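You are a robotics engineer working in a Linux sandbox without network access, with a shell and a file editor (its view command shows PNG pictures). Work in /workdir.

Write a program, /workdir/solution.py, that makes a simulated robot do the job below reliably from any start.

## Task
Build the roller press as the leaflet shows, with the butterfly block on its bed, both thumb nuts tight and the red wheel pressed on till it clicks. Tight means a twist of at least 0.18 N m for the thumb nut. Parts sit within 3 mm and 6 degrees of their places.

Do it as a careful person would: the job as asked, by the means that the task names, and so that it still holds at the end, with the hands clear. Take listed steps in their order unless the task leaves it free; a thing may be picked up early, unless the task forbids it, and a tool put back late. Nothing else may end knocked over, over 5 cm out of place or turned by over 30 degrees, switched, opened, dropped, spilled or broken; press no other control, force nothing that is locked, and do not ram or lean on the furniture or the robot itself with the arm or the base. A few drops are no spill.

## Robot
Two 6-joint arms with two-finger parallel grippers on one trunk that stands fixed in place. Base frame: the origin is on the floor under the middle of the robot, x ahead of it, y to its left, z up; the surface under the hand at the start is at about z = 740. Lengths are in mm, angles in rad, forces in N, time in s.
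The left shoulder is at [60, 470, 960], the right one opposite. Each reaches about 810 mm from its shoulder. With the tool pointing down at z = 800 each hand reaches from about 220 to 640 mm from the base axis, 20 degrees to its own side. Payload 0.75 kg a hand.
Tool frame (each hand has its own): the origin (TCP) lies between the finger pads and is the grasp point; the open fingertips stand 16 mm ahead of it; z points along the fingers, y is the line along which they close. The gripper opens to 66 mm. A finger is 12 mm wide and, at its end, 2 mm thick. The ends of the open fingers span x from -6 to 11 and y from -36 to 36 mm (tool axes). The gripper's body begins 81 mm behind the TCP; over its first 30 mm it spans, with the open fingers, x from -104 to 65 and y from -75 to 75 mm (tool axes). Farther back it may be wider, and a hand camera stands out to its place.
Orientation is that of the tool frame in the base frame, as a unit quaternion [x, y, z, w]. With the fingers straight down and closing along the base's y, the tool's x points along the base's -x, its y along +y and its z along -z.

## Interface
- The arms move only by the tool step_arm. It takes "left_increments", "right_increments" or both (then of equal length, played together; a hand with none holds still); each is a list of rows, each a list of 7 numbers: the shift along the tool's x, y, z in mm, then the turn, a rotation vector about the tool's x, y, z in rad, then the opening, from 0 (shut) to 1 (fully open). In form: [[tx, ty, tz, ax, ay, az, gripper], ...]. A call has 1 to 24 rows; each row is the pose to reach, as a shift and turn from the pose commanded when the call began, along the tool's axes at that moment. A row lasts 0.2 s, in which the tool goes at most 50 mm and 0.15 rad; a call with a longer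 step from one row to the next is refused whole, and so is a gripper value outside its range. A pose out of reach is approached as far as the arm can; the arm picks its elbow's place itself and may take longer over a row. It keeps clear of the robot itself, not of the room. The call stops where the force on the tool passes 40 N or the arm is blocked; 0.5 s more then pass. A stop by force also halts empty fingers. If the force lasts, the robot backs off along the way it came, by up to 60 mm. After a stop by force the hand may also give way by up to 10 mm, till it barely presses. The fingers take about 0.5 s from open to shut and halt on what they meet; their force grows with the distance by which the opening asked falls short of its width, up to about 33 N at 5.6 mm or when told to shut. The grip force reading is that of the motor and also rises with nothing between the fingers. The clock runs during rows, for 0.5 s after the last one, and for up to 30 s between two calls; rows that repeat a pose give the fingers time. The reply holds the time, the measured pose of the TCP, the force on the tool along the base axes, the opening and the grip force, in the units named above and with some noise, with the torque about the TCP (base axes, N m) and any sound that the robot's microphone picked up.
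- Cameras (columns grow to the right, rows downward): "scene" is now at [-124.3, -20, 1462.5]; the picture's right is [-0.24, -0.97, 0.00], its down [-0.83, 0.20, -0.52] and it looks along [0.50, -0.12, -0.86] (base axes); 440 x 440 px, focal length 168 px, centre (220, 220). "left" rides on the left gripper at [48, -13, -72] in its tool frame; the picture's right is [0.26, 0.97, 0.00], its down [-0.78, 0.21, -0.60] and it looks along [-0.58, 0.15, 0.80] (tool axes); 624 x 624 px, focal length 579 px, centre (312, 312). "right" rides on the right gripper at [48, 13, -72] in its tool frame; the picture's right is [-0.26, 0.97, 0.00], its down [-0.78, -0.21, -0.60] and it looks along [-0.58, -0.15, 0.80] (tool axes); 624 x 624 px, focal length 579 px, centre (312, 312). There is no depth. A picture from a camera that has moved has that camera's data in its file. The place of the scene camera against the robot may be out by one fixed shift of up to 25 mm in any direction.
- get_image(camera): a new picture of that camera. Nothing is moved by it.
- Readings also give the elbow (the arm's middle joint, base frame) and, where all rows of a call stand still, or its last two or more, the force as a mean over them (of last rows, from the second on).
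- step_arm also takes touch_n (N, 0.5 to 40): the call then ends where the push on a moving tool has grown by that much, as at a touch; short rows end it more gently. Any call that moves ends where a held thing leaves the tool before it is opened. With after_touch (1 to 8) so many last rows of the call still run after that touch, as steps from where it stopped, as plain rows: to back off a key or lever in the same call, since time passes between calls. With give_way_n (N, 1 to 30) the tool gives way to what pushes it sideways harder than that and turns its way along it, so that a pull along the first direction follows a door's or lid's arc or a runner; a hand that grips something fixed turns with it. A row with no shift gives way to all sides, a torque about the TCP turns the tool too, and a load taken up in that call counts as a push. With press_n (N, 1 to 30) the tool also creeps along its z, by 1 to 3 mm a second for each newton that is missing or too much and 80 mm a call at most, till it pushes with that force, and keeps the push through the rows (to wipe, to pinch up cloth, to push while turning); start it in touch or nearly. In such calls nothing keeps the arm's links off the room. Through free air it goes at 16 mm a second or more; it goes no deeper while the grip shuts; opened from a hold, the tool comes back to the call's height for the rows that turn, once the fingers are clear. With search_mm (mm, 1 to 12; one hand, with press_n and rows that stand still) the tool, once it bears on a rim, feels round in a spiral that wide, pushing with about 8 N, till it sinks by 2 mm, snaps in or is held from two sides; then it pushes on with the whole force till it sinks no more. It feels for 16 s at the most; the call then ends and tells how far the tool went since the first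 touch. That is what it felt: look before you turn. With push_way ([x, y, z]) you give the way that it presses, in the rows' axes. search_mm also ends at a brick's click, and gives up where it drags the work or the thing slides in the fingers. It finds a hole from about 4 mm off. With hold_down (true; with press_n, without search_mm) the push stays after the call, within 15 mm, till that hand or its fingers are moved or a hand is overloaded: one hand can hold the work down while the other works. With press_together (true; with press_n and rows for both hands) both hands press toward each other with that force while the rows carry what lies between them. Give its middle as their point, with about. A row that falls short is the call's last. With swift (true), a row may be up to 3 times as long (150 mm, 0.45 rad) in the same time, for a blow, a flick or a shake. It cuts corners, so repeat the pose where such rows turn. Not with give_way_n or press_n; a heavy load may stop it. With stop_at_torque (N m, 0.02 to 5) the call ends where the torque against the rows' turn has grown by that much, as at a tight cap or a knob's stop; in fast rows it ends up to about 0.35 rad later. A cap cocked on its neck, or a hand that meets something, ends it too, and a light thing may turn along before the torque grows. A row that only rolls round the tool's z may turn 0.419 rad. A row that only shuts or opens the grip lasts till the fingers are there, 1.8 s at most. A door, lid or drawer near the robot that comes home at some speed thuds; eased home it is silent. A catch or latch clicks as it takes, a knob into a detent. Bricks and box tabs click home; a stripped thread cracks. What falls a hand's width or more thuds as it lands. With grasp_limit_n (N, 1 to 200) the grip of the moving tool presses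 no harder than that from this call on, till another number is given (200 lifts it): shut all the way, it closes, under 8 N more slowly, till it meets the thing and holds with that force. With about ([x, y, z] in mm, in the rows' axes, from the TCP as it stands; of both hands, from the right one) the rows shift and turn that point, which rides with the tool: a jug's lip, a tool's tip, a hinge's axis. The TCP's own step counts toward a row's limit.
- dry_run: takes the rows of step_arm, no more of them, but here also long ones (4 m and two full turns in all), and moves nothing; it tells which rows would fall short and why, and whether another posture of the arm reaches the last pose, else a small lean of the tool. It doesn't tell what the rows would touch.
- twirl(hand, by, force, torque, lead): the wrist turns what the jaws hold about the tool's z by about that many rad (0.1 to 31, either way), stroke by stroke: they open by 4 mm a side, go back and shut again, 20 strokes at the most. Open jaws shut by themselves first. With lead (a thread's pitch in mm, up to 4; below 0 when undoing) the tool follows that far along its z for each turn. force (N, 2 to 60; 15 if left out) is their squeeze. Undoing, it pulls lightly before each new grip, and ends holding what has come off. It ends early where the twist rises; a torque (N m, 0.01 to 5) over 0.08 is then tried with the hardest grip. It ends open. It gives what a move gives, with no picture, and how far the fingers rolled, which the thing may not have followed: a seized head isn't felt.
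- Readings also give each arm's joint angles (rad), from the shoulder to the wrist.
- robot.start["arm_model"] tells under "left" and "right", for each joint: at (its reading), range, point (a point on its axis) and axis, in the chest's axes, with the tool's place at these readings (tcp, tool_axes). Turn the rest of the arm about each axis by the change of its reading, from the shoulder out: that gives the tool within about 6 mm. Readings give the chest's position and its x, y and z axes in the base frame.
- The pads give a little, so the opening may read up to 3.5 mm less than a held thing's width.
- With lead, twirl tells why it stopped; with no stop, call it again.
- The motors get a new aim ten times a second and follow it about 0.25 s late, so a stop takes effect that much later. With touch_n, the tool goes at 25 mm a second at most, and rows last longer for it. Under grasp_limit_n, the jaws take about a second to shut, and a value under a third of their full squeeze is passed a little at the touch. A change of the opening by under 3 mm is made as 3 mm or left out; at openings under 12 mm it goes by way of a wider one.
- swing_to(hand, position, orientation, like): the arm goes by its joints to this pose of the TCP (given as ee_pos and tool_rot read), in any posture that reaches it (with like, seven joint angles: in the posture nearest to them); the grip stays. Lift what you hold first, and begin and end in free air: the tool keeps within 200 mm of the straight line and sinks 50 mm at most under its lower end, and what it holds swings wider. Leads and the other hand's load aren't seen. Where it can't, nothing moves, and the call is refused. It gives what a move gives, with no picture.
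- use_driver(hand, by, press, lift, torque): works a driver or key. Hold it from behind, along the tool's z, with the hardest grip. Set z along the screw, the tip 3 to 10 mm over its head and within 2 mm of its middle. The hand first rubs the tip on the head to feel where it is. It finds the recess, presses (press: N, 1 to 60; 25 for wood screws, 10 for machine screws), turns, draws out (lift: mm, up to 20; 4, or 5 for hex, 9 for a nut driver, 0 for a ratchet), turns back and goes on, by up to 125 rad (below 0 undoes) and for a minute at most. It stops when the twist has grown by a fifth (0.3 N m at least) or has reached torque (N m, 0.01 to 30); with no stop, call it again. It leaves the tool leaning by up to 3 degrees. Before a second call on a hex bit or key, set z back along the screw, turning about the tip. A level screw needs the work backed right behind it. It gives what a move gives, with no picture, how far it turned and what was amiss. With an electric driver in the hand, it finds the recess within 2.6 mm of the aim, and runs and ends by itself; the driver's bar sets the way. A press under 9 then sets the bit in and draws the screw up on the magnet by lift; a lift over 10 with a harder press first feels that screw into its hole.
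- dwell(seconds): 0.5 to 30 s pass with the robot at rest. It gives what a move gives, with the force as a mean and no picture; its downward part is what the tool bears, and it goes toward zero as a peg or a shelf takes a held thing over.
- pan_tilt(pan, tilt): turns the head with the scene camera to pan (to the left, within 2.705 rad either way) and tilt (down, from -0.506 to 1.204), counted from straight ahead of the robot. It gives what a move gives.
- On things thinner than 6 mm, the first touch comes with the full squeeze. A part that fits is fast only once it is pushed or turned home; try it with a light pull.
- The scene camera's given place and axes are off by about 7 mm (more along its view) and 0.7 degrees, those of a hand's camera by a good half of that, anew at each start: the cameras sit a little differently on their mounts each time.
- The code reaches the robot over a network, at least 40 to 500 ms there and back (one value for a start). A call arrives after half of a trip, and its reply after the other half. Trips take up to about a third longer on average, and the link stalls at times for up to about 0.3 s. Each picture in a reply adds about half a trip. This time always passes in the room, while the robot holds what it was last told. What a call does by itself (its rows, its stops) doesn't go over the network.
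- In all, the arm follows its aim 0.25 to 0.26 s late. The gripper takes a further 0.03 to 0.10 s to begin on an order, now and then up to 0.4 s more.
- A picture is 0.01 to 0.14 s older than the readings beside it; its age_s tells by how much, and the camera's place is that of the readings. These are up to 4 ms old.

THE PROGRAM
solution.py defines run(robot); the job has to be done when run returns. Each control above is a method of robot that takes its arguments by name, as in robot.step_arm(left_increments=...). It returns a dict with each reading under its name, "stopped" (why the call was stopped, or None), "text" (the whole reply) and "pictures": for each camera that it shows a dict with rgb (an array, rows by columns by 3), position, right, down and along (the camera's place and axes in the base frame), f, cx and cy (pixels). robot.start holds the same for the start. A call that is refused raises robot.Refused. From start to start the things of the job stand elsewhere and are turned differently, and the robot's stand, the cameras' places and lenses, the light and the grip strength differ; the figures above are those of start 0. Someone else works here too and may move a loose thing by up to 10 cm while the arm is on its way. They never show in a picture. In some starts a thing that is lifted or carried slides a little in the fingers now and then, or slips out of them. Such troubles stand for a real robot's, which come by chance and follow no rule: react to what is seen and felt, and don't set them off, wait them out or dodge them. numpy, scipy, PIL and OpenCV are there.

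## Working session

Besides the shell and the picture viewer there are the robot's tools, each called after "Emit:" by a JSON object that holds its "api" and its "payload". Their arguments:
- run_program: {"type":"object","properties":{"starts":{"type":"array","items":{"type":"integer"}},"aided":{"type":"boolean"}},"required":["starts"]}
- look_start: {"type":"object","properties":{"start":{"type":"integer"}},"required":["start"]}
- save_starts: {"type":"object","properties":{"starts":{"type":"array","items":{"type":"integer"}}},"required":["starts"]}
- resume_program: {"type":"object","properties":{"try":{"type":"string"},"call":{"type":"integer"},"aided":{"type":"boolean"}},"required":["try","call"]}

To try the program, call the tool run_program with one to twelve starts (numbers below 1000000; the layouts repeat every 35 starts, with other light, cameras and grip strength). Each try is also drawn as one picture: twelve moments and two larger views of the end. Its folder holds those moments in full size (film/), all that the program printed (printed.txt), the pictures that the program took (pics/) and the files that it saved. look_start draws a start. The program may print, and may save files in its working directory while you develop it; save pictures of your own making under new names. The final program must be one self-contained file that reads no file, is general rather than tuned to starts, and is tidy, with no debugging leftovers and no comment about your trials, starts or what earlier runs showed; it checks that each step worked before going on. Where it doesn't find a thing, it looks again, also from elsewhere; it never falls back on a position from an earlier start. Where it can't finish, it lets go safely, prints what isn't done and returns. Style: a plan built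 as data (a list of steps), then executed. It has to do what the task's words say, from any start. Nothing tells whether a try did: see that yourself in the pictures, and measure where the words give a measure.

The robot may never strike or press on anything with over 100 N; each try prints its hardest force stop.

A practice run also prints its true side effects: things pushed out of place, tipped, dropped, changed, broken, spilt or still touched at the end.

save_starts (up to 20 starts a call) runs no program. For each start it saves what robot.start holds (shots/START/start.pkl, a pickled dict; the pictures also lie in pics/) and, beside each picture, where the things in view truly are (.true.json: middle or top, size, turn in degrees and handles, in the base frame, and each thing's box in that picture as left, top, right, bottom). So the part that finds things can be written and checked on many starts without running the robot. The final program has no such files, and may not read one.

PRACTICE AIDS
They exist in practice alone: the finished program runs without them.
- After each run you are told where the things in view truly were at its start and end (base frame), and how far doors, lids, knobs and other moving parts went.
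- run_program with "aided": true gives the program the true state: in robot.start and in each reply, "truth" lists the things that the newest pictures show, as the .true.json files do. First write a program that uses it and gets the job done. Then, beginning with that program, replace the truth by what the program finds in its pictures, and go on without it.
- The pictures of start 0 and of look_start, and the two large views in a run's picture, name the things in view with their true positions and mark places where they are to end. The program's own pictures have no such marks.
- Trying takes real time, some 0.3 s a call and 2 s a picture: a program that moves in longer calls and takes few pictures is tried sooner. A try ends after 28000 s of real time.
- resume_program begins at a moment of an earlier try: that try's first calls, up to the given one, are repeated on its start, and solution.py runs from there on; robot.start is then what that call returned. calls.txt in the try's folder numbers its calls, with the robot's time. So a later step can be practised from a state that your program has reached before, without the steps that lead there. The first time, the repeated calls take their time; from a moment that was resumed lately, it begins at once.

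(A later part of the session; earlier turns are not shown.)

```bash
cd /workdir/dev && ls && cat job.py
```

```text
arm.py
belief.py
body.py
build.py
dims.py
dv.py
ed.py
fakeworld.py
feas.py
flow.py
gather.py
geo.py
hands.py
job.py
kin.py
layout.py
lg.sh
main.py
mk.py
off.py
parts.py
parts0.py
plan_view.py
reach.py
rep.py
rj.py
rp.py
scout.py
sh.py
shape.py
sheet.py
sight.py
small.py
sum.py
tdet.py
tr.py
truth.py
vis0.py
world.py
x_dev.py
x_joint.py
x_noise.py
x_rep.py
x_spy.py
x_survey.py
x_try.py
from hands import *

import contextlib

PITCH = 1.25
SNUG, TIGHT = (0.12, 0.08), (0.21, 0.35)


def proves(twists, level, amount):
    """Whether twists, in N m, go beyond a level by an amount in all."""
    return np.maximum(np.subtract(twists, level), 0).sum() >= amount


class Job(Hands):
    """Builds the press."""

    def __init__(self, robot):
        super().__init__(robot)
        self.steps, self.base, self.drags, self.eyes = leaflet_steps(), None, 0, []

    def site_base(self, pressing):
        """Drags the base, if need be, to where the arms reach all that some steps call for, and best the later ones too."""
        while True:
            if self.drags:
                self.size_up_base()
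            self.recount()
            self.base = self.find(BASE)
            self.base.lay_flat()
            self.base.credit = 2
            site = choose_site(self.world, self.base, self.steps, pressing, 6 + 15 * self.drags)
            drag = None if site is None else plan_drag(self.world, self.base, site)
            if drag is None:
                return
            self.drag_base(*drag)

    def drag_base(self, arm, berth, k, stops):
        self.take(arm, self.base, berth, k)
        self.drags += 1
        self.haul(arm, self.base, stops)
        self.release(arm, self.base.opening)

    def size_up_base(self):
        """Measures with both hands' cameras where a drag has left the base."""
        base = self.base
        base.unsettle((6, 6, 0), (0, 0, 6))
        base.lay_flat()
        for eye in sorted(self.body.arms, key=lambda arm: np.linalg.norm(arm.tool()[:3, 3] - base.middle())):
            self.face(eye, base.middle(), [(base.shape, base.pose())], slopes=(40, 50, 60), distances=(300, 360))
            self.watch(eye, base)

    def host(self, step):
        return self.base if step.host is None else step.host.thing

    def frame(self, step):
        """The base's pose, put right across a step's way by the part that guides it."""
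        T = self.base.pose()
        guided = T if step.host is None else step.host.thing.pose() @ inv(step.host.place)
        way = guided[:3, :3] @ step.way
        return shifted(guided, way * (way @ ((T - guided) @ step.place)[:3, 3]))

    def target(self, step, out=0.0):
        """The pose of a step's part, so many mm before its place."""
        return self.frame(step) @ shifted(step.place, step.way * out)

    def inward(self, step):
        return -self.frame(step)[:3, :3] @ step.way

    def aside(self, step):
        """How far, and to which side, a step's part is off its way."""
        at, way = (step.thing.pose() - self.target(step))[:3, 3], self.inward(step)
        return at - way * (at @ way)

    def offset(self, step):
        """How far a step's part is from its place: along its way and across it in mm, and in degrees."""
        T, goal = step.thing.pose(), self.target(step)
        return (goal - T)[:3, 3] @ self.inward(step), np.linalg.norm(self.aside(step)), turn_between(step.kind.shape, goal, T)

    def measure(self, step):
        """Looks at a step's part and its guide with the cameras that are turned on them, and notes how well it shows."""
        before = self.base.pose()
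        fits = [self.watch(eye, *dict.fromkeys([self.base, self.host(step)]), step.thing) for eye in self.eyes]
        step.seen = max([part.quality for *_, part in fits if part and part.share > 0.15], default=0)
        bases = [base for base, *_ in fits if base and base.share > 0.15]
        if bases and not any(base.good for base in bases):
            raise Trouble("the base cannot be made out")
        if unlike(BASE.shape, before, self.base.pose(), 20, 15):
            raise Trouble("the base has moved")

    def remeasure(self, step):
        """Measures anew after a touch, which may have shifted things."""
        thing = step.thing
        self.base.unsettle((1, 1, 0), (0, 0, 0.5))
        if step.host is not None:
            self.belief.loosen(step.host.thing.place, step.host.play)
            step.host.thing.pin(self.base, step.host.place, 1.5 * step.host.play)
        if thing.carrier in self.body.arms:
            thing.slide(0.7, 1.5)
            self.belief.loosen(thing.carrier.slack, spread(0.8, 0.2))
        else:
            thing.unsettle(1.2, 1.2)
        self.measure(step)
        along, across, turn = self.offset(step)
        if step.socketed and -3 < along < step.travel - 5.5 and across < 6 and turn < 5:
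            thing.pin(self.base, step.place, spread((0.6, 0.6, 1e3), 1e3))

    def bring(self, step, out, aside=(0, 0, 0)):
        thing = step.thing
        self.body.line(thing.carrier, shifted(self.target(step, out), aside) @ inv(thing.place.value), 4)

    def is_in(self, step):
        return step.thing in self.world.things and isinstance(step.thing.carrier, Thing)

    def is_covered(self, step):
        """Whether a step's part bears later parts, and so must not be lifted."""
        return any(step in later.under and self.is_in(later) for later in self.steps)

    def fit(self, step):
        """Carries out a step of the leaflet, goes on with it, or sees that it is done."""
        if step.thing and step.thing.carrier and step.thing not in self.world.things:
            self.reclaim(step)
        if not (self.is_in(step) and self.behold(step)):
            self.put_in(step)
        step.thing.give = 2 * step.play

    def put_in(self, step):
        ending = getattr(self, step.ending)
        if not self.is_in(step):
            self.fetch(step)
            self.insert(step)
        elif step.short:
            ending = self.tamp
        else:
            self.regrip(step)
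        step.thing.credit = 2
        ending(step)
        self.remeasure(step)
        if not (step.unfastened or self.sits(step)):
            raise Trouble(f"the {step.kind.name} does not sit right")

    def reclaim(self, step):
        """Takes it that a part which went missing near the press has dropped into its place, till it is looked at."""
        thing, place = step.thing, self.target(step)
        if np.linalg.norm((self.world.missed.get(step.kind, place[:3, 3]) - place[:3, 3])[:2]) < 120:
            thing.carrier, thing.credit, thing.place.value = self.host(step), 2, inv(self.host(step).pose()) @ place
            self.belief.loosen(thing.place, spread(1, 1.5), keep=0)
            self.world.things.append(thing)

    def behold(self, step):
        """Looks afresh at a part that was left in the press; True if its step is done. One that has come off counts as loose again."""
        thing = step.thing
        self.belief.loosen(thing.place, step.play)
        for _ in range(3):
            subjects, bearings = [(thing.shape, thing.pose()), (BASE.shape, self.base.pose())], self.dice.permutation(BEARINGS)[:6]
            self.eyes = [arm for arm in self.body.arms if self.face(arm, thing.middle(), subjects, bearings=bearings)]
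            self.remeasure(step)
            if step.seen < 0.5 and not self.is_covered(step):
                stations = [self.target(step, out) for out in np.arange(0, step.travel + 5, 4)]
                self.world.trace([self.look(eye) for eye in self.eyes], thing, stations)
                self.remeasure(step)
            if step.seen > 0.45:
                break
        along, across, turn = self.offset(step)
        if self.is_covered(step):
            return not step.unfastened and (step.seen < 0.45 or self.sits(step))
        if step.seen < 0.43:
            self.world.forget(thing)
        elif across > 7 + 2 * step.play.max() or turn > 12 or along > step.travel - step.bite + 1:
            thing.hand_to(None)
            thing.credit = 1
        return self.is_in(step) and not step.unfastened and self.sits(step)

    def sits(self, step):
        """Whether a part was last seen in its place. Each miss makes the next check a little more lenient."""
        along, across, turn = self.offset(step)
        error, grace = max(abs(along), across, turn / max(1.8, 50 / step.kind.shape.radius)), min(step.misses / 5, 1)
        right = error < 2.2 + 0.7 * grace and step.seen > 0.45 - 0.1 * grace
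        step.misses += not right
        return right

    def fetch(self, step):
        """Brings a part to the start of its way in, by way of a spot on the table if one grip will not do."""
        self.recount()
        if step.thing not in self.world.things:
            self.find(step.kind)
            step.thing = None
        for _ in range(4):
            place = place_berth(step, self.frame(step), room_in(self.world, step.thing))
            if np.min(place.costs(self.body.arms)) == np.inf:
                if not any(map(self.held, self.body.arms)):
                    self.site_base([step])
                raise Trouble(f"no room to put the {step.kind.name} in")
            carry = self.plan_carry([step.thing] if step.thing else self.loose(step.kind), place)
            step.thing = carry.thing
            self.carry(carry)
            if carry.place.T is place.T:
                return
            self.set_down(carry)
        raise Trouble(f"the {step.kind.name} does not get any nearer")

    def plan_carry(self, things, place):
        """The next carry on the way to a place. Loose things that seem to offer no grip will be looked for anew."""
        held = things[0].carrier is not None
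        carry = next_carry(self.world, things, place) or held and lay_down(self.world, things[0])
        if not carry:
            for thing in things * (not held):
                self.world.forget(thing)
            raise Trouble(f"no way to grip the {place.kind.name}")
        return carry

    def grip_for(self, step, arms, extras=((),), only=None):
        """The arm, berth and option with which a part in the press is best gripped, clear of the first extra solids that allow it."""
        thing = step.thing
        for also in extras:
            berth = berth_in_press(step.kind, thing.pose(), -self.inward(step), 0, room_in(self.world, thing, also=also))
            berth = berth.serving(only or berth.grasps)
            carry = Carry(thing, berth, berth, arms)
            if carry.cost < np.inf:
                return carry.arm, thing, berth, carry.taking
        raise Trouble(f"no way to grip the {step.kind.name}")

    def tamp(self, step):
        """Pushes a part that has caught in its guide down with shut fingers."""
        arm, thing, berth, k = self.grip_for(step, self.body.arms, only=pokes(step.kind))
        hand, high = berth.twin(k) @ berth.options[k][0].T, self.offset(step)[0]
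        self.intent = [berth.tools[k]]
        self.go(arm, arm.joints(berth.tools[k] @ pose((0, 0, -BACK_OFF))))
        self.watch(arm, self.base, thing)
        self.body.grip(arm, 0)
        for out in (high + 8, -4 - min(step.misses, 4)):
            self.body.line(arm, self.target(step, out) @ hand, 4)
        self.release(arm, 4)
        self.expect(step, high)

    def regrip(self, step):
        """Takes hold again of a part that is on its guide, but not home."""
        self.take(*self.grip_for(step, self.body.arms))
        self.attend(step, self.offset(step)[0] + 3)

    def attend(self, step, out, bearings=BEARINGS):
        """Turns both cameras on a part in the hand and its guide, for its way in from so many mm before its place."""
        arm = step.thing.carrier
        poses = [self.target(step, out), self.target(step, step.short)]
        seen = any(self.observe(arm, step.thing, self.host(step), poses, sides) for sides in (bearings, BEARINGS))
        self.eyes = [self.body.other(arm)] * seen + [arm]
        self.measure(step)

    def tries(self, step, count):
        """Counts tries and gives for each how far to aim aside, which allows for the side to which the last one missed."""
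        allowance = np.zeros(3)
        for attempt in range(count):
            scatter = 0.5 * (attempt > 1) + 0.15 * max(attempt - 4, 0)
            yield attempt, allowance + scatter * np.cross(self.dice.normal(size=3), self.inward(step))
            allowance = np.clip(allowance - 0.4 * self.aside(step), -1.5, 1.5)

    def insert(self, step):
        """Lines a part up before its guide and tries it in, till it goes."""
        self.attend(step, step.travel + 4)
        for attempt, aside in self.tries(step, 12):
            if attempt:
                self.back_out(step, step.travel + 11)
            if attempt % 3 == 2:
                self.attend(step, step.travel + 4, self.dice.permutation(BEARINGS)[:3])
            self.line_up(step, step.travel)
            if self.enter(step, aside):
                return
        raise Trouble(f"the {step.kind.name} does not go in")

    def back_out(self, step, out):
        self.body.relax(step.thing.carrier)
        self.bring(step, out)
        self.remeasure(step)

    def line_up(self, step, mouth):
        for out in (7, 5, 3.5):
            self.bring(step, mouth + out)
            self.measure(step)
            along, across, turn = self.offset(step)
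            if across < 2 and turn < 0.8 and along < mouth + 9:
                break

    def enter(self, step, aside):
        """Pushes a part lightly into its guide's mouth, and a little harder if it catches there. False if it stays out."""
        thing = step.thing
        for beyond in (3, 7):
            goal = self.target(step, max(step.travel - step.bite - beyond, step.short))[:3, 3] + aside
            self.body.advance(thing.carrier, thing.place.value[:3, 3], goal, self.inward(step))
            self.remeasure(step)
            along, across, _ = self.offset(step)
            depth = step.travel - along
            if across > 3.5 or not step.bite - 1.4 < depth < step.bite:
                break
        if step.socketed and -1.5 < depth < step.bite:
            thing.pin(self.base, shifted(step.place, step.way * (step.travel - 0.3)), spread((1e3, 1e3, 0.35), 1e3))
        return depth >= step.bite and across < 3.5

    def seat(self, step):
        """Lowers a part along its guide till it sits, and lets go. Where it catches, it is lifted and aimed anew."""
        thing, left = step.thing, 0
        if 0 < step.ledge < self.offset(step)[0]:
            self.line_up(step, step.ledge)
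        for attempt, aside in self.tries(step, 8):
            if attempt and not self.is_covered(step):
                self.back_out(step, min(step.short + max(1.8 * left, left + 3), step.travel - step.bite))
            self.bring(step, step.short - min(0.5 + attempt * (left > 2.2), 2.5), aside)
            self.remeasure(step)
            along, across, _ = self.offset(step)
            left = along - step.short
            if left < 2.2 and across < 1.6 + 0.25 * attempt:
                break
            if attempt > 1 and along > step.travel - step.bite - 1.5 > step.short + 5 and not self.is_covered(step):
                thing.credit = 1
                raise Trouble(f"the {step.kind.name} stays on the rim")
        self.release(thing.carrier, thing.opening, self.host(step))
        self.expect(step, step.short + 2)

    def expect(self, step, mm):
        """Takes it that a part has gone on by up to so much toward its place."""
        step.thing.place.value = shifted(step.thing.place.value, -step.way * np.clip(self.offset(step)[0], 0, mm))

    def screw(self, step):
        """Runs a nut down its rod stroke by stroke. It is tightened only once both are down, lest it tilt the bridge."""
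        nut, arm = step.thing, step.thing.carrier
        visits = [other.visits for other in self.steps if other.kind is NUT]
        need, twists = TIGHT if all(visits) else SNUG, [0]
        nut.hand_to(self.base)
        for _ in range(20):
            start = arm.aim[5]
            self.wind_on(step, arm, twists, need)
            self.expect(step, PITCH * (arm.aim[5] - start) / (2 * np.pi))
            if proves(twists, *need):
                break
            self.body.relax(arm)
            self.body.grip(arm, nut.width + 22)
            self.body.roll(arm, 0)
            self.body.roll(arm, -STROKE)
            self.remeasure(step)
            if not any(visits) and self.offset(step)[0] < 1.9:
                break
            self.centre_on(step, arm)
        else:
            raise Trouble(f"the {step.kind.name} does not get tight")
        step.visits, step.unfastened = step.visits + 1, need is not TIGHT
        self.release(arm, nut.width + 12)

    def wind_on(self, step, arm, twists, need):
        """Turns a nut on by a stroke, in shorter strides as it nears its seat, while the hand stays over it. Notes the twists."""
        self.body.relax(arm)
        self.body.grip(arm, 0)
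        if abs(arm.width - step.thing.width) > 4:
            raise Trouble(f"the {step.kind.name} is not between the fingers")
        way, height, first = self.inward(step), self.offset(step)[0], len(twists)
        self.body.strive({arm: arm.pressing(arm.q, way * (4 if height > 5.5 else 1.5))})
        hub = apply(inv(arm.tool()), step.thing.middle()) * (1, 0, 0) + PAD[:3, 3] * (0, 0, 1)
        start = apply(arm.tool(), hub)
        while arm.aim[5] < STROKE - 0.05 and not proves(twists, *need):
            loaded = max(twists[-2:]) > SNUG[0]
            self.body.orbit(arm, min(arm.aim[5] + (0.28 if loaded else 0.56 if height < 1.9 else 1.12), STROKE), hub, way)
            twists.append(-arm.twist)
            drift = np.linalg.norm(np.cross(apply(arm.tool(), hub) - start, way))
            if drift > 2.5 and max(twists[-2:]) > SNUG[0] or drift > 3.5 and len(twists) > first + 2:
                break

    def centre_on(self, step, arm):
        """Sets the open fingers square round a nut."""
        for _ in range(3):
            T = arm.tool() @ PAD
            lean = np.cross(T[:3, 2], self.inward(step))
            upright = twist(np.r_[0, 0, 0, lean * (np.linalg.norm(lean) > 0.045)]) @ T
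            goal = pose(apply(step.thing.pose(), (0, 0, 10.3)), upright[:3, :3])
            if np.linalg.norm(untwist(inv(T) @ goal) / spread(1.3, 2.5)) < 1:
                break
            self.body.line(arm, goal @ inv(PAD), 4)
            self.body.relax(arm)

    def press_on(self, step):
        """Pushes the wheel on while the other hand holds the press by its bridge, and sets the roller back in the middle."""
        wheel, arm, way = step.thing, step.thing.carrier, self.inward(step)
        if step.unfastened:
            other = self.body.other(arm)
            bridge = next(earlier for earlier in self.steps if earlier.kind is BRIDGE)
            self.body.relax(arm)
            sweeps = ([*np.linspace(0 * way, far * way, 4), -BACK_OFF * arm.tool()[:3, 2]] for far in (85, 70, 55, 40))
            extras = ([(solid, shifted(T, by)) for solid, T in arm_solids(arm) for by in sweep] for sweep in sweeps)
            self.clasp(*self.grip_for(bridge, [other], extras))
            self.push_home(step, arm, other)
            self.release(other, other.width + 8)
            wheel.slide(2, 2)
            self.base.unsettle((3, 3, 0), (0, 0, 2))
            self.belief.loosen(step.host.thing.place, step.host.play)
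            self.attend(step, 0)
        for _ in range(5):
            off = self.offset(step)[0]
            if abs(off) < 1.2:
                break
            before = arm.tool()[:3, 3]
            self.body.advance(arm, (0, 0, 0), before + off * self.inward(step), self.inward(step))
            self.body.relax(arm)
            self.remeasure(step)
        self.release(arm, wheel.opening, self.host(step))

    def push_home(self, step, arm, other):
        """Pushes a part harder and harder against the other hand till it clicks."""
        way, start, stand, clicks = self.inward(step), arm.tool(), other.q, self.body.clicks
        for force in range(4, 37, 4):
            gone = (arm.tool() - start)[:3, 3] @ way
            q = arm.joints(shifted(start, gone * way))
            if not step.unfastened or gone > 25 or np.isnan(q).any():
                break
            brace = -0.8 * max(force - 5, 0) * way - 8 * np.array(UP)
            try:
                self.body.strive({arm: arm.pressing(q, force * way), other: other.pressing(stand, brace, rub=0)})
            finally:
                step.unfastened = self.body.clicks == clicks
        self.body.relax(arm, other)
        step.unfastened = self.body.clicks == clicks
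        if step.unfastened:
            raise Trouble(f"the {step.kind.name} does not click")

    def recover(self):
        """Brings the hands into a state from which any step can begin."""
        self.body.relax(*self.body.arms)
        if self.base is not None:
            self.base.unsettle((3, 3, 0), (0, 0, 2))
        for arm in sorted(self.body.arms, key=lambda arm: -arm.tool()[2, 3]):
            for thing in self.held(arm):
                if thing is self.base:
                    self.release(arm, thing.opening)
                elif arm.width < thing.width - 6:
                    self.world.forget(thing)
                elif thing.credit > 1:
                    self.release(arm, thing.opening, self.base)
            if not self.held(arm) and arm.opening < OPEN:
                self.release(arm, 4)
        for arm in self.body.arms:
            self.draw_back(arm)
            if arm.adrift and self.park(arm):
                with contextlib.suppress(self.robot.Refused):
                    self.body.regain(arm)

    def persist(self, action, *things, tries=8):
        """Does something, if need be several times over. False if it does not come off."""
        for attempt in range(tries):
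            self.intent = []
            try:
                if attempt:
                    self.recover()
                action(*things)
                return True
            except (Trouble, self.robot.Refused) as trouble:
                print(f"Trying again: {trouble}")
                self.world.snags += self.intent
        return False

    def stand_clear(self):
        """Puts down whatever is in a hand, and takes the arms away."""
        self.recover()
        for arm in self.body.arms:
            for thing in self.held(arm):
                carry = lay_down(self.world, thing)
                if carry is None:
                    raise Trouble(f"no spot for the {thing.kind.name}")
                self.carry(carry)
                self.set_down(carry)
        if not all([self.park(arm) for arm in self.body.arms]):
            raise Trouble("no clear path away from the press")
```

```bash
cd /workdir/dev && cat hands.py body.py main.py
```

```text
from scout import *


class Hands(Scout):
    """Takes things up and puts them down, by sight."""

    def watch(self, eye, *things):
        """Takes a picture and measures the things in it; gives their fits."""
        picture = self.look(eye)
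        return [self.world.match(picture, thing) for thing in things]

    def inspect(self, eye, thing):
        """Makes sure from close by that a loose thing lies as was thought."""
        before = thing.pose()
        fit = self.world.examine(self.look(eye), thing)
        if fit is None or fit.quality < 0.33:
            self.world.forget(thing)
            raise Trouble(f"the {thing.kind.name} is not where it was")
        if unlike(thing.shape, before, thing.pose(), 12, 15):
            raise Trouble(f"the {thing.kind.name} lies otherwise than it seemed")

    def clasp(self, arm, thing, berth, k):
        """Shuts a hand on a thing as an option of its berth has it; gives the tool's pose in the thing's frame."""
        grasp = berth.options[k][0]
        hand = berth.twin(k) @ grasp.T
        ready = lambda back: thing.pose() @ hand @ pose((0, 0, -back))
        self.intent = [berth.tools[k]]
        self.go(arm, arm.joints(ready(BACK_OFF)))
        (self.inspect if thing.carrier is None else self.watch)(arm, thing)
        arm.opening = berth.opening(k)
        self.body.line(arm, ready(18), 6)
        self.watch(arm, thing)
        self.body.line(arm, ready(0), 5)
        miss = np.linalg.norm((inv(ready(0)) @ arm.tool())[:3, 3] * (1, 0.6, 0.6))
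        if miss > 6:
            raise Trouble(f"the hand does not get to the {thing.kind.name}")
        if miss > 1.5:
            self.body.advance(arm, (0, 0, 0), ready(0)[:3, 3], ready(0)[:3, 2])
        self.body.relax(arm)
        self.body.grip(arm, 0)
        if not -5 - grasp.leeway < arm.width - grasp.width < 1.3 + grasp.leeway:
            thing.unsettle(5, 10)
            raise Trouble(f"the {thing.kind.name} is not between the fingers")
        return hand

    def take(self, arm, thing, berth, k):
        """Takes hold of a thing, which the fingers draw square and into their middle."""
        hand = self.clasp(arm, thing, berth, k)
        thing.hand_to(arm)
        thing.width, thing.opening, thing.way_out = arm.width, berth.opening(k), berth.way
        self.belief.loosen(thing.place, grip_cov(inv(hand), (0.7, 3, 0.7), (4, 1.5, 4)))
        J = np.zeros((6, len(self.belief.cov)))
        J[:, thing.place.at] = adjoint(thing.place.value)
        self.belief.impose(J, -untwist(thing.place.value @ hand), spread((1e3, 0.5, 1e3), (1, 1e3, 1)))

    def check_grip(self, arm, thing, hold):
        """Makes sure that a thing is still between the fingers, and about as it was planned for."""
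        if arm.width < thing.width - 6:
            raise Trouble(f"the {thing.kind.name} has slipped out")
        thing.slide(1, 1.5)
        self.watch(arm, thing)
        if np.linalg.norm(untwist(inv(PAD) @ thing.place.value @ inv(hold) @ PAD) / spread(7, 12)) > 1:
            raise Trouble(f"the {thing.kind.name} has slid in the fingers")

    def release(self, arm, opening, carrier=None):
        """Lets go of what a hand holds, and draws the hand back."""
        self.body.relax(arm)
        for thing in self.held(arm):
            thing.hand_to(carrier)
        self.body.grip(arm, np.clip(arm.width + 6 * (arm.opening == 0), opening, OPEN))
        self.body.retreat(arm, -BACK_OFF * arm.tool()[:3, 2])
        self.body.grip(arm, OPEN)

    def carry(self, carry):
        """Takes a thing up, if it is not in the hand yet, and brings it to the start of its way into a berth."""
        arm, thing, place = carry.arm, carry.thing, carry.place
        loose = thing.carrier is None
        if loose:
            self.take(arm, thing, carry.pick, carry.taking)
            thing.turn(carry.pick.twin(carry.taking))
        thing.turn(inv(place.twin(carry.putting)))
        hold = thing.place.value
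        if loose:
            self.body.retreat(arm, (0, 0, LIFT))
            self.draw_back(arm)
            self.check_grip(arm, thing, hold)
        self.intent = [place.tools[carry.putting]]
        self.go(arm, arm.joints(shifted(place.T, place.way * place.travel) @ inv(thing.place.value)))
        self.check_grip(arm, thing, hold)
        thing.opening, thing.way_out = place.opening(carry.putting), place.way

    def set_down(self, carry):
        """Stands a held thing on the spot that it hangs over."""
        arm, thing = carry.arm, carry.thing
        self.body.line(arm, shifted(carry.place.T, (0, 0, -2.5)) @ inv(thing.place.value), 4)
        self.release(arm, thing.opening)
        thing.unsettle(2, 3)
        self.world.examine(self.look(arm), thing)

    def draw_back(self, arm):
        """Takes a hand, with what it holds, clear of the things that it is among."""
        for _ in range(4):
            held = self.held(arm)
            if self.room(arm).gap(movers(arm, arm.q, held), 2) >= 2:
                return
            self.body.retreat(arm, 22 * (held[0].way_out if held else -arm.tool()[:3, 2]))

    def haul(self, arm, base, stops):
        """Drags the base over the table through some poses, bearing it up a little, till it catches or twists the grip."""
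        tools = stops @ inv(base.place.value)
        for T, near in [*((shifted(T, (0, 0, 2.5)), spread(14, 9)) for T in tools), (tools[-1], spread(4, 4))]:
            for _ in range(4):
                self.body.follow(arm, [arm.joints(T)], 6, load=0.9 * arm.lag())
                if abs(arm.width - base.width) > 2.5:
                    return
                if np.linalg.norm(untwist(inv(T) @ arm.tool()) / near) < 1:
                    break
            else:
                return

    def observe(self, arm, thing, host, poses, bearings):
        """Turns the other hand's camera on a held thing at the first of its poses to come, clear of them all."""
        tools = [T @ inv(thing.place.value) for T in poses]
        also = [(SWEEP, tool) for tool in tools if thing.kind is NUT] + arm_solids(arm)
        also += [solid for tool in (*tools, tools[-1] @ pose((0, 0, -BACK_OFF))) for solid in hand_solids(tool, OPEN, arm.name)]
        focus = apply(poses[0], thing.shape.middle * (1, 1, 0))
        subjects, broadside = [(thing.shape, poses[0]), (host.shape, host.pose())], poses[0][:3, 1] * (thing.kind is REST)
        return self.face(self.body.other(arm), focus, subjects, also, bearings, along=broadside)


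def turn_between(shape, A, B):
    """The angle in degrees between two poses of a shape."""
    if shape.spin is not None:
        return np.degrees(np.arccos(min(A[:3, shape.spin] @ B[:3, shape.spin], 1)))
    return np.degrees(np.linalg.norm(untwist(inv(A) @ B)[3:]))


def unlike(shape, A, B, mm, degrees):
    """Whether two poses of a shape differ by more than so much."""
    return np.linalg.norm(apply(A, shape.middle) - apply(B, shape.middle)) > mm or turn_between(shape, A, B) > degrees
from arm import *


class Trouble(Exception):
    """Something did not go as planned; the step may be tried again."""


class Body:
    """Moves the arms and keeps their readings up to date."""

    def __init__(self, robot):
        self.robot, self.belief = robot, Belief()
        self.arms = [Arm(name, self.belief, robot.start) for name in ("left", "right")]
        self.left, self.right = self.arms
        self.reply, self.clicks = robot.start, 0

    def other(self, arm):
        return self.right if arm is self.left else self.left

    def note(self, reply):
        self.reply = reply
        self.clicks += "click" in reply["text"] or "snap" in reply["text"]
        for arm in self.arms:
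            arm.read(reply)
        return reply

    def send(self, aims):
        """Sends rows of aims for one arm or both."""
        for first in range(0, max(map(len, aims.values())), 24):
            batch = {arm: rows[first:first + 24] for arm, rows in aims.items()}
            rows = {arm.name + "_increments": arm.rows(batch[arm], arm.opening) for arm in batch}
            reply = self.note(self.robot.step_arm(**rows))
            if reply["stopped"]:
                for arm in self.arms:
                    arm.aim, arm.adrift = arm.q, True
                raise Trouble(reply["stopped"])
            for arm in batch:
                arm.arrive(batch[arm], reply["text"])
            if "out of reach" in reply["text"]:
                raise Trouble("the arm fell short of its pose")

    def regain(self, arm):
        """Sets the aim anew, to where the arm is, after the robot has changed it by itself. For free air only."""
        aim = arm.at_ease()
        T = arm.shoulder @ chain(aim)[-1]
        self.note(self.robot.swing_to(hand=arm.name, position=T[:3, 3].tolist(),
                                      orientation=Rotation.from_matrix(T[:3, :3]).as_quat().tolist(),
                                      like=np.insert(aim * arm.signs, 2, 0).tolist()))
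        arm.aim, arm.way, arm.adrift = aim, np.zeros(6), False

    def follow(self, arm, path, speed=30.0, load=0):
        """Moves along a path of joint angles."""
        if np.isnan(path).any():
            raise Trouble("a pose is out of reach")
        aims, arm.way = arm.aims(paced([arm.q, *path], speed), load)
        self.send({arm: aims})

    def line(self, arm, T, speed=12.0):
        """Moves the tool straight to a pose."""
        self.follow(arm, arm.joints(np.array([between(arm.tool(), T, k / 6) for k in range(1, 7)])), speed)

    def retreat(self, arm, by):
        """Shifts the tool, and leans it toward the shoulder as far as the arm's reach calls for."""
        T = arm.tool()
        axis = unit(np.cross((0, 0, 1), (arm.shoulder - T)[:3, 3])) @ T[:3, :3]
        goals = np.array([shifted(T @ twist(np.r_[0, 0, 0, axis * lean]), by) for lean in (0, 0.1, 0.2, 0.35)])
        self.line(arm, goals[np.isnan(arm.joints(goals)[:, 0]).argmin()], 7)

    def advance(self, arm, point, target, way):
        """Takes a point of the tool to a target ahead. If the hand points that way, the light joints alone steer."""
        T = arm.tool()
        by, steers = target - apply(T, point), T[:3, 2] @ way > 0.67
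        q = arm.joints(shifted(T, way * (by @ way) if steers else by))
        if steers and not np.isnan(q).any():
            q += arm.swerve(q, point, target - apply(arm.tool(q), point), way)
        self.follow(arm, [q], 4.0)

    def strive(self, aims):
        """Shifts the aims of one arm or both, in step."""
        count = max(len(paced([arm.aim, aim], 12)) for arm, aim in aims.items())
        self.send({arm: np.linspace(arm.aim, aim, count + 1)[1:] for arm, aim in aims.items()})

    def relax(self, *arms):
        self.strive({arm: arm.at_ease() for arm in arms})

    def roll(self, arm, angle):
        """Turns a hand about its own axis, by at most half a turn, till its last joint aims at an angle."""
        count = int(abs(angle - arm.aim[5]) / 0.35) + 1
        self.send({arm: np.linspace(arm.aim, [*arm.aim[:5], angle], count + 1)[1:]})

    def orbit(self, arm, angle, point, axis):
        """Turns a hand about an axis through a point of the tool, till its last joint aims at an angle."""
        count = int(abs(angle - arm.aim[5]) / 0.141) + 1
        turns = np.linspace(0, angle - arm.aim[5], count + 1)[1:, None] * np.eye(6)[5]
        drifts = apply(arm.tool(), point) - [apply(arm.tool(arm.q + turn), point) for turn in turns]
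        self.send({arm: [arm.aim + turn + arm.swerve(arm.q + turn, point, drift, axis) for turn, drift in zip(turns, drifts)]})

    def grip(self, arm, opening):
        arm.opening = opening
        self.send({arm: [arm.aim]})
from job import *


def plan_for(job):
    """The whole job as a list of steps: what each is to achieve, the action, and what that acts on."""
    plan = [("find the base", job.get_bearings), ("find the parts", job.survey)]
    nuts = [step for step in job.steps if step.kind is NUT]
    for stage in (job.steps[:4], job.steps[4:]):
        plan.append(("bring the base within reach", job.site_base, stage))
        for step in stage:
            plan.append((f"fit the {step.kind.name}", job.fit, step))
            plan += [(f"see to the {earlier.kind.name} again", job.fit, earlier) for earlier in step.under]
            plan += [("tighten the thumb nut", job.fit, nut) for nut in nuts if step is nuts[-1]]
    return plan


def run(robot):
    job = Job(robot)
    plan = plan_for(job)
    while plan and job.persist(*plan[0][1:]):
        plan.pop(0)
    clear = job.persist(job.stand_clear, tries=3)
    undone = [name for name, *_ in plan] + ["take the hands clear"] * (not clear)
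    print("Not done: " + "; ".join(undone) if undone else "The press is built.")
```

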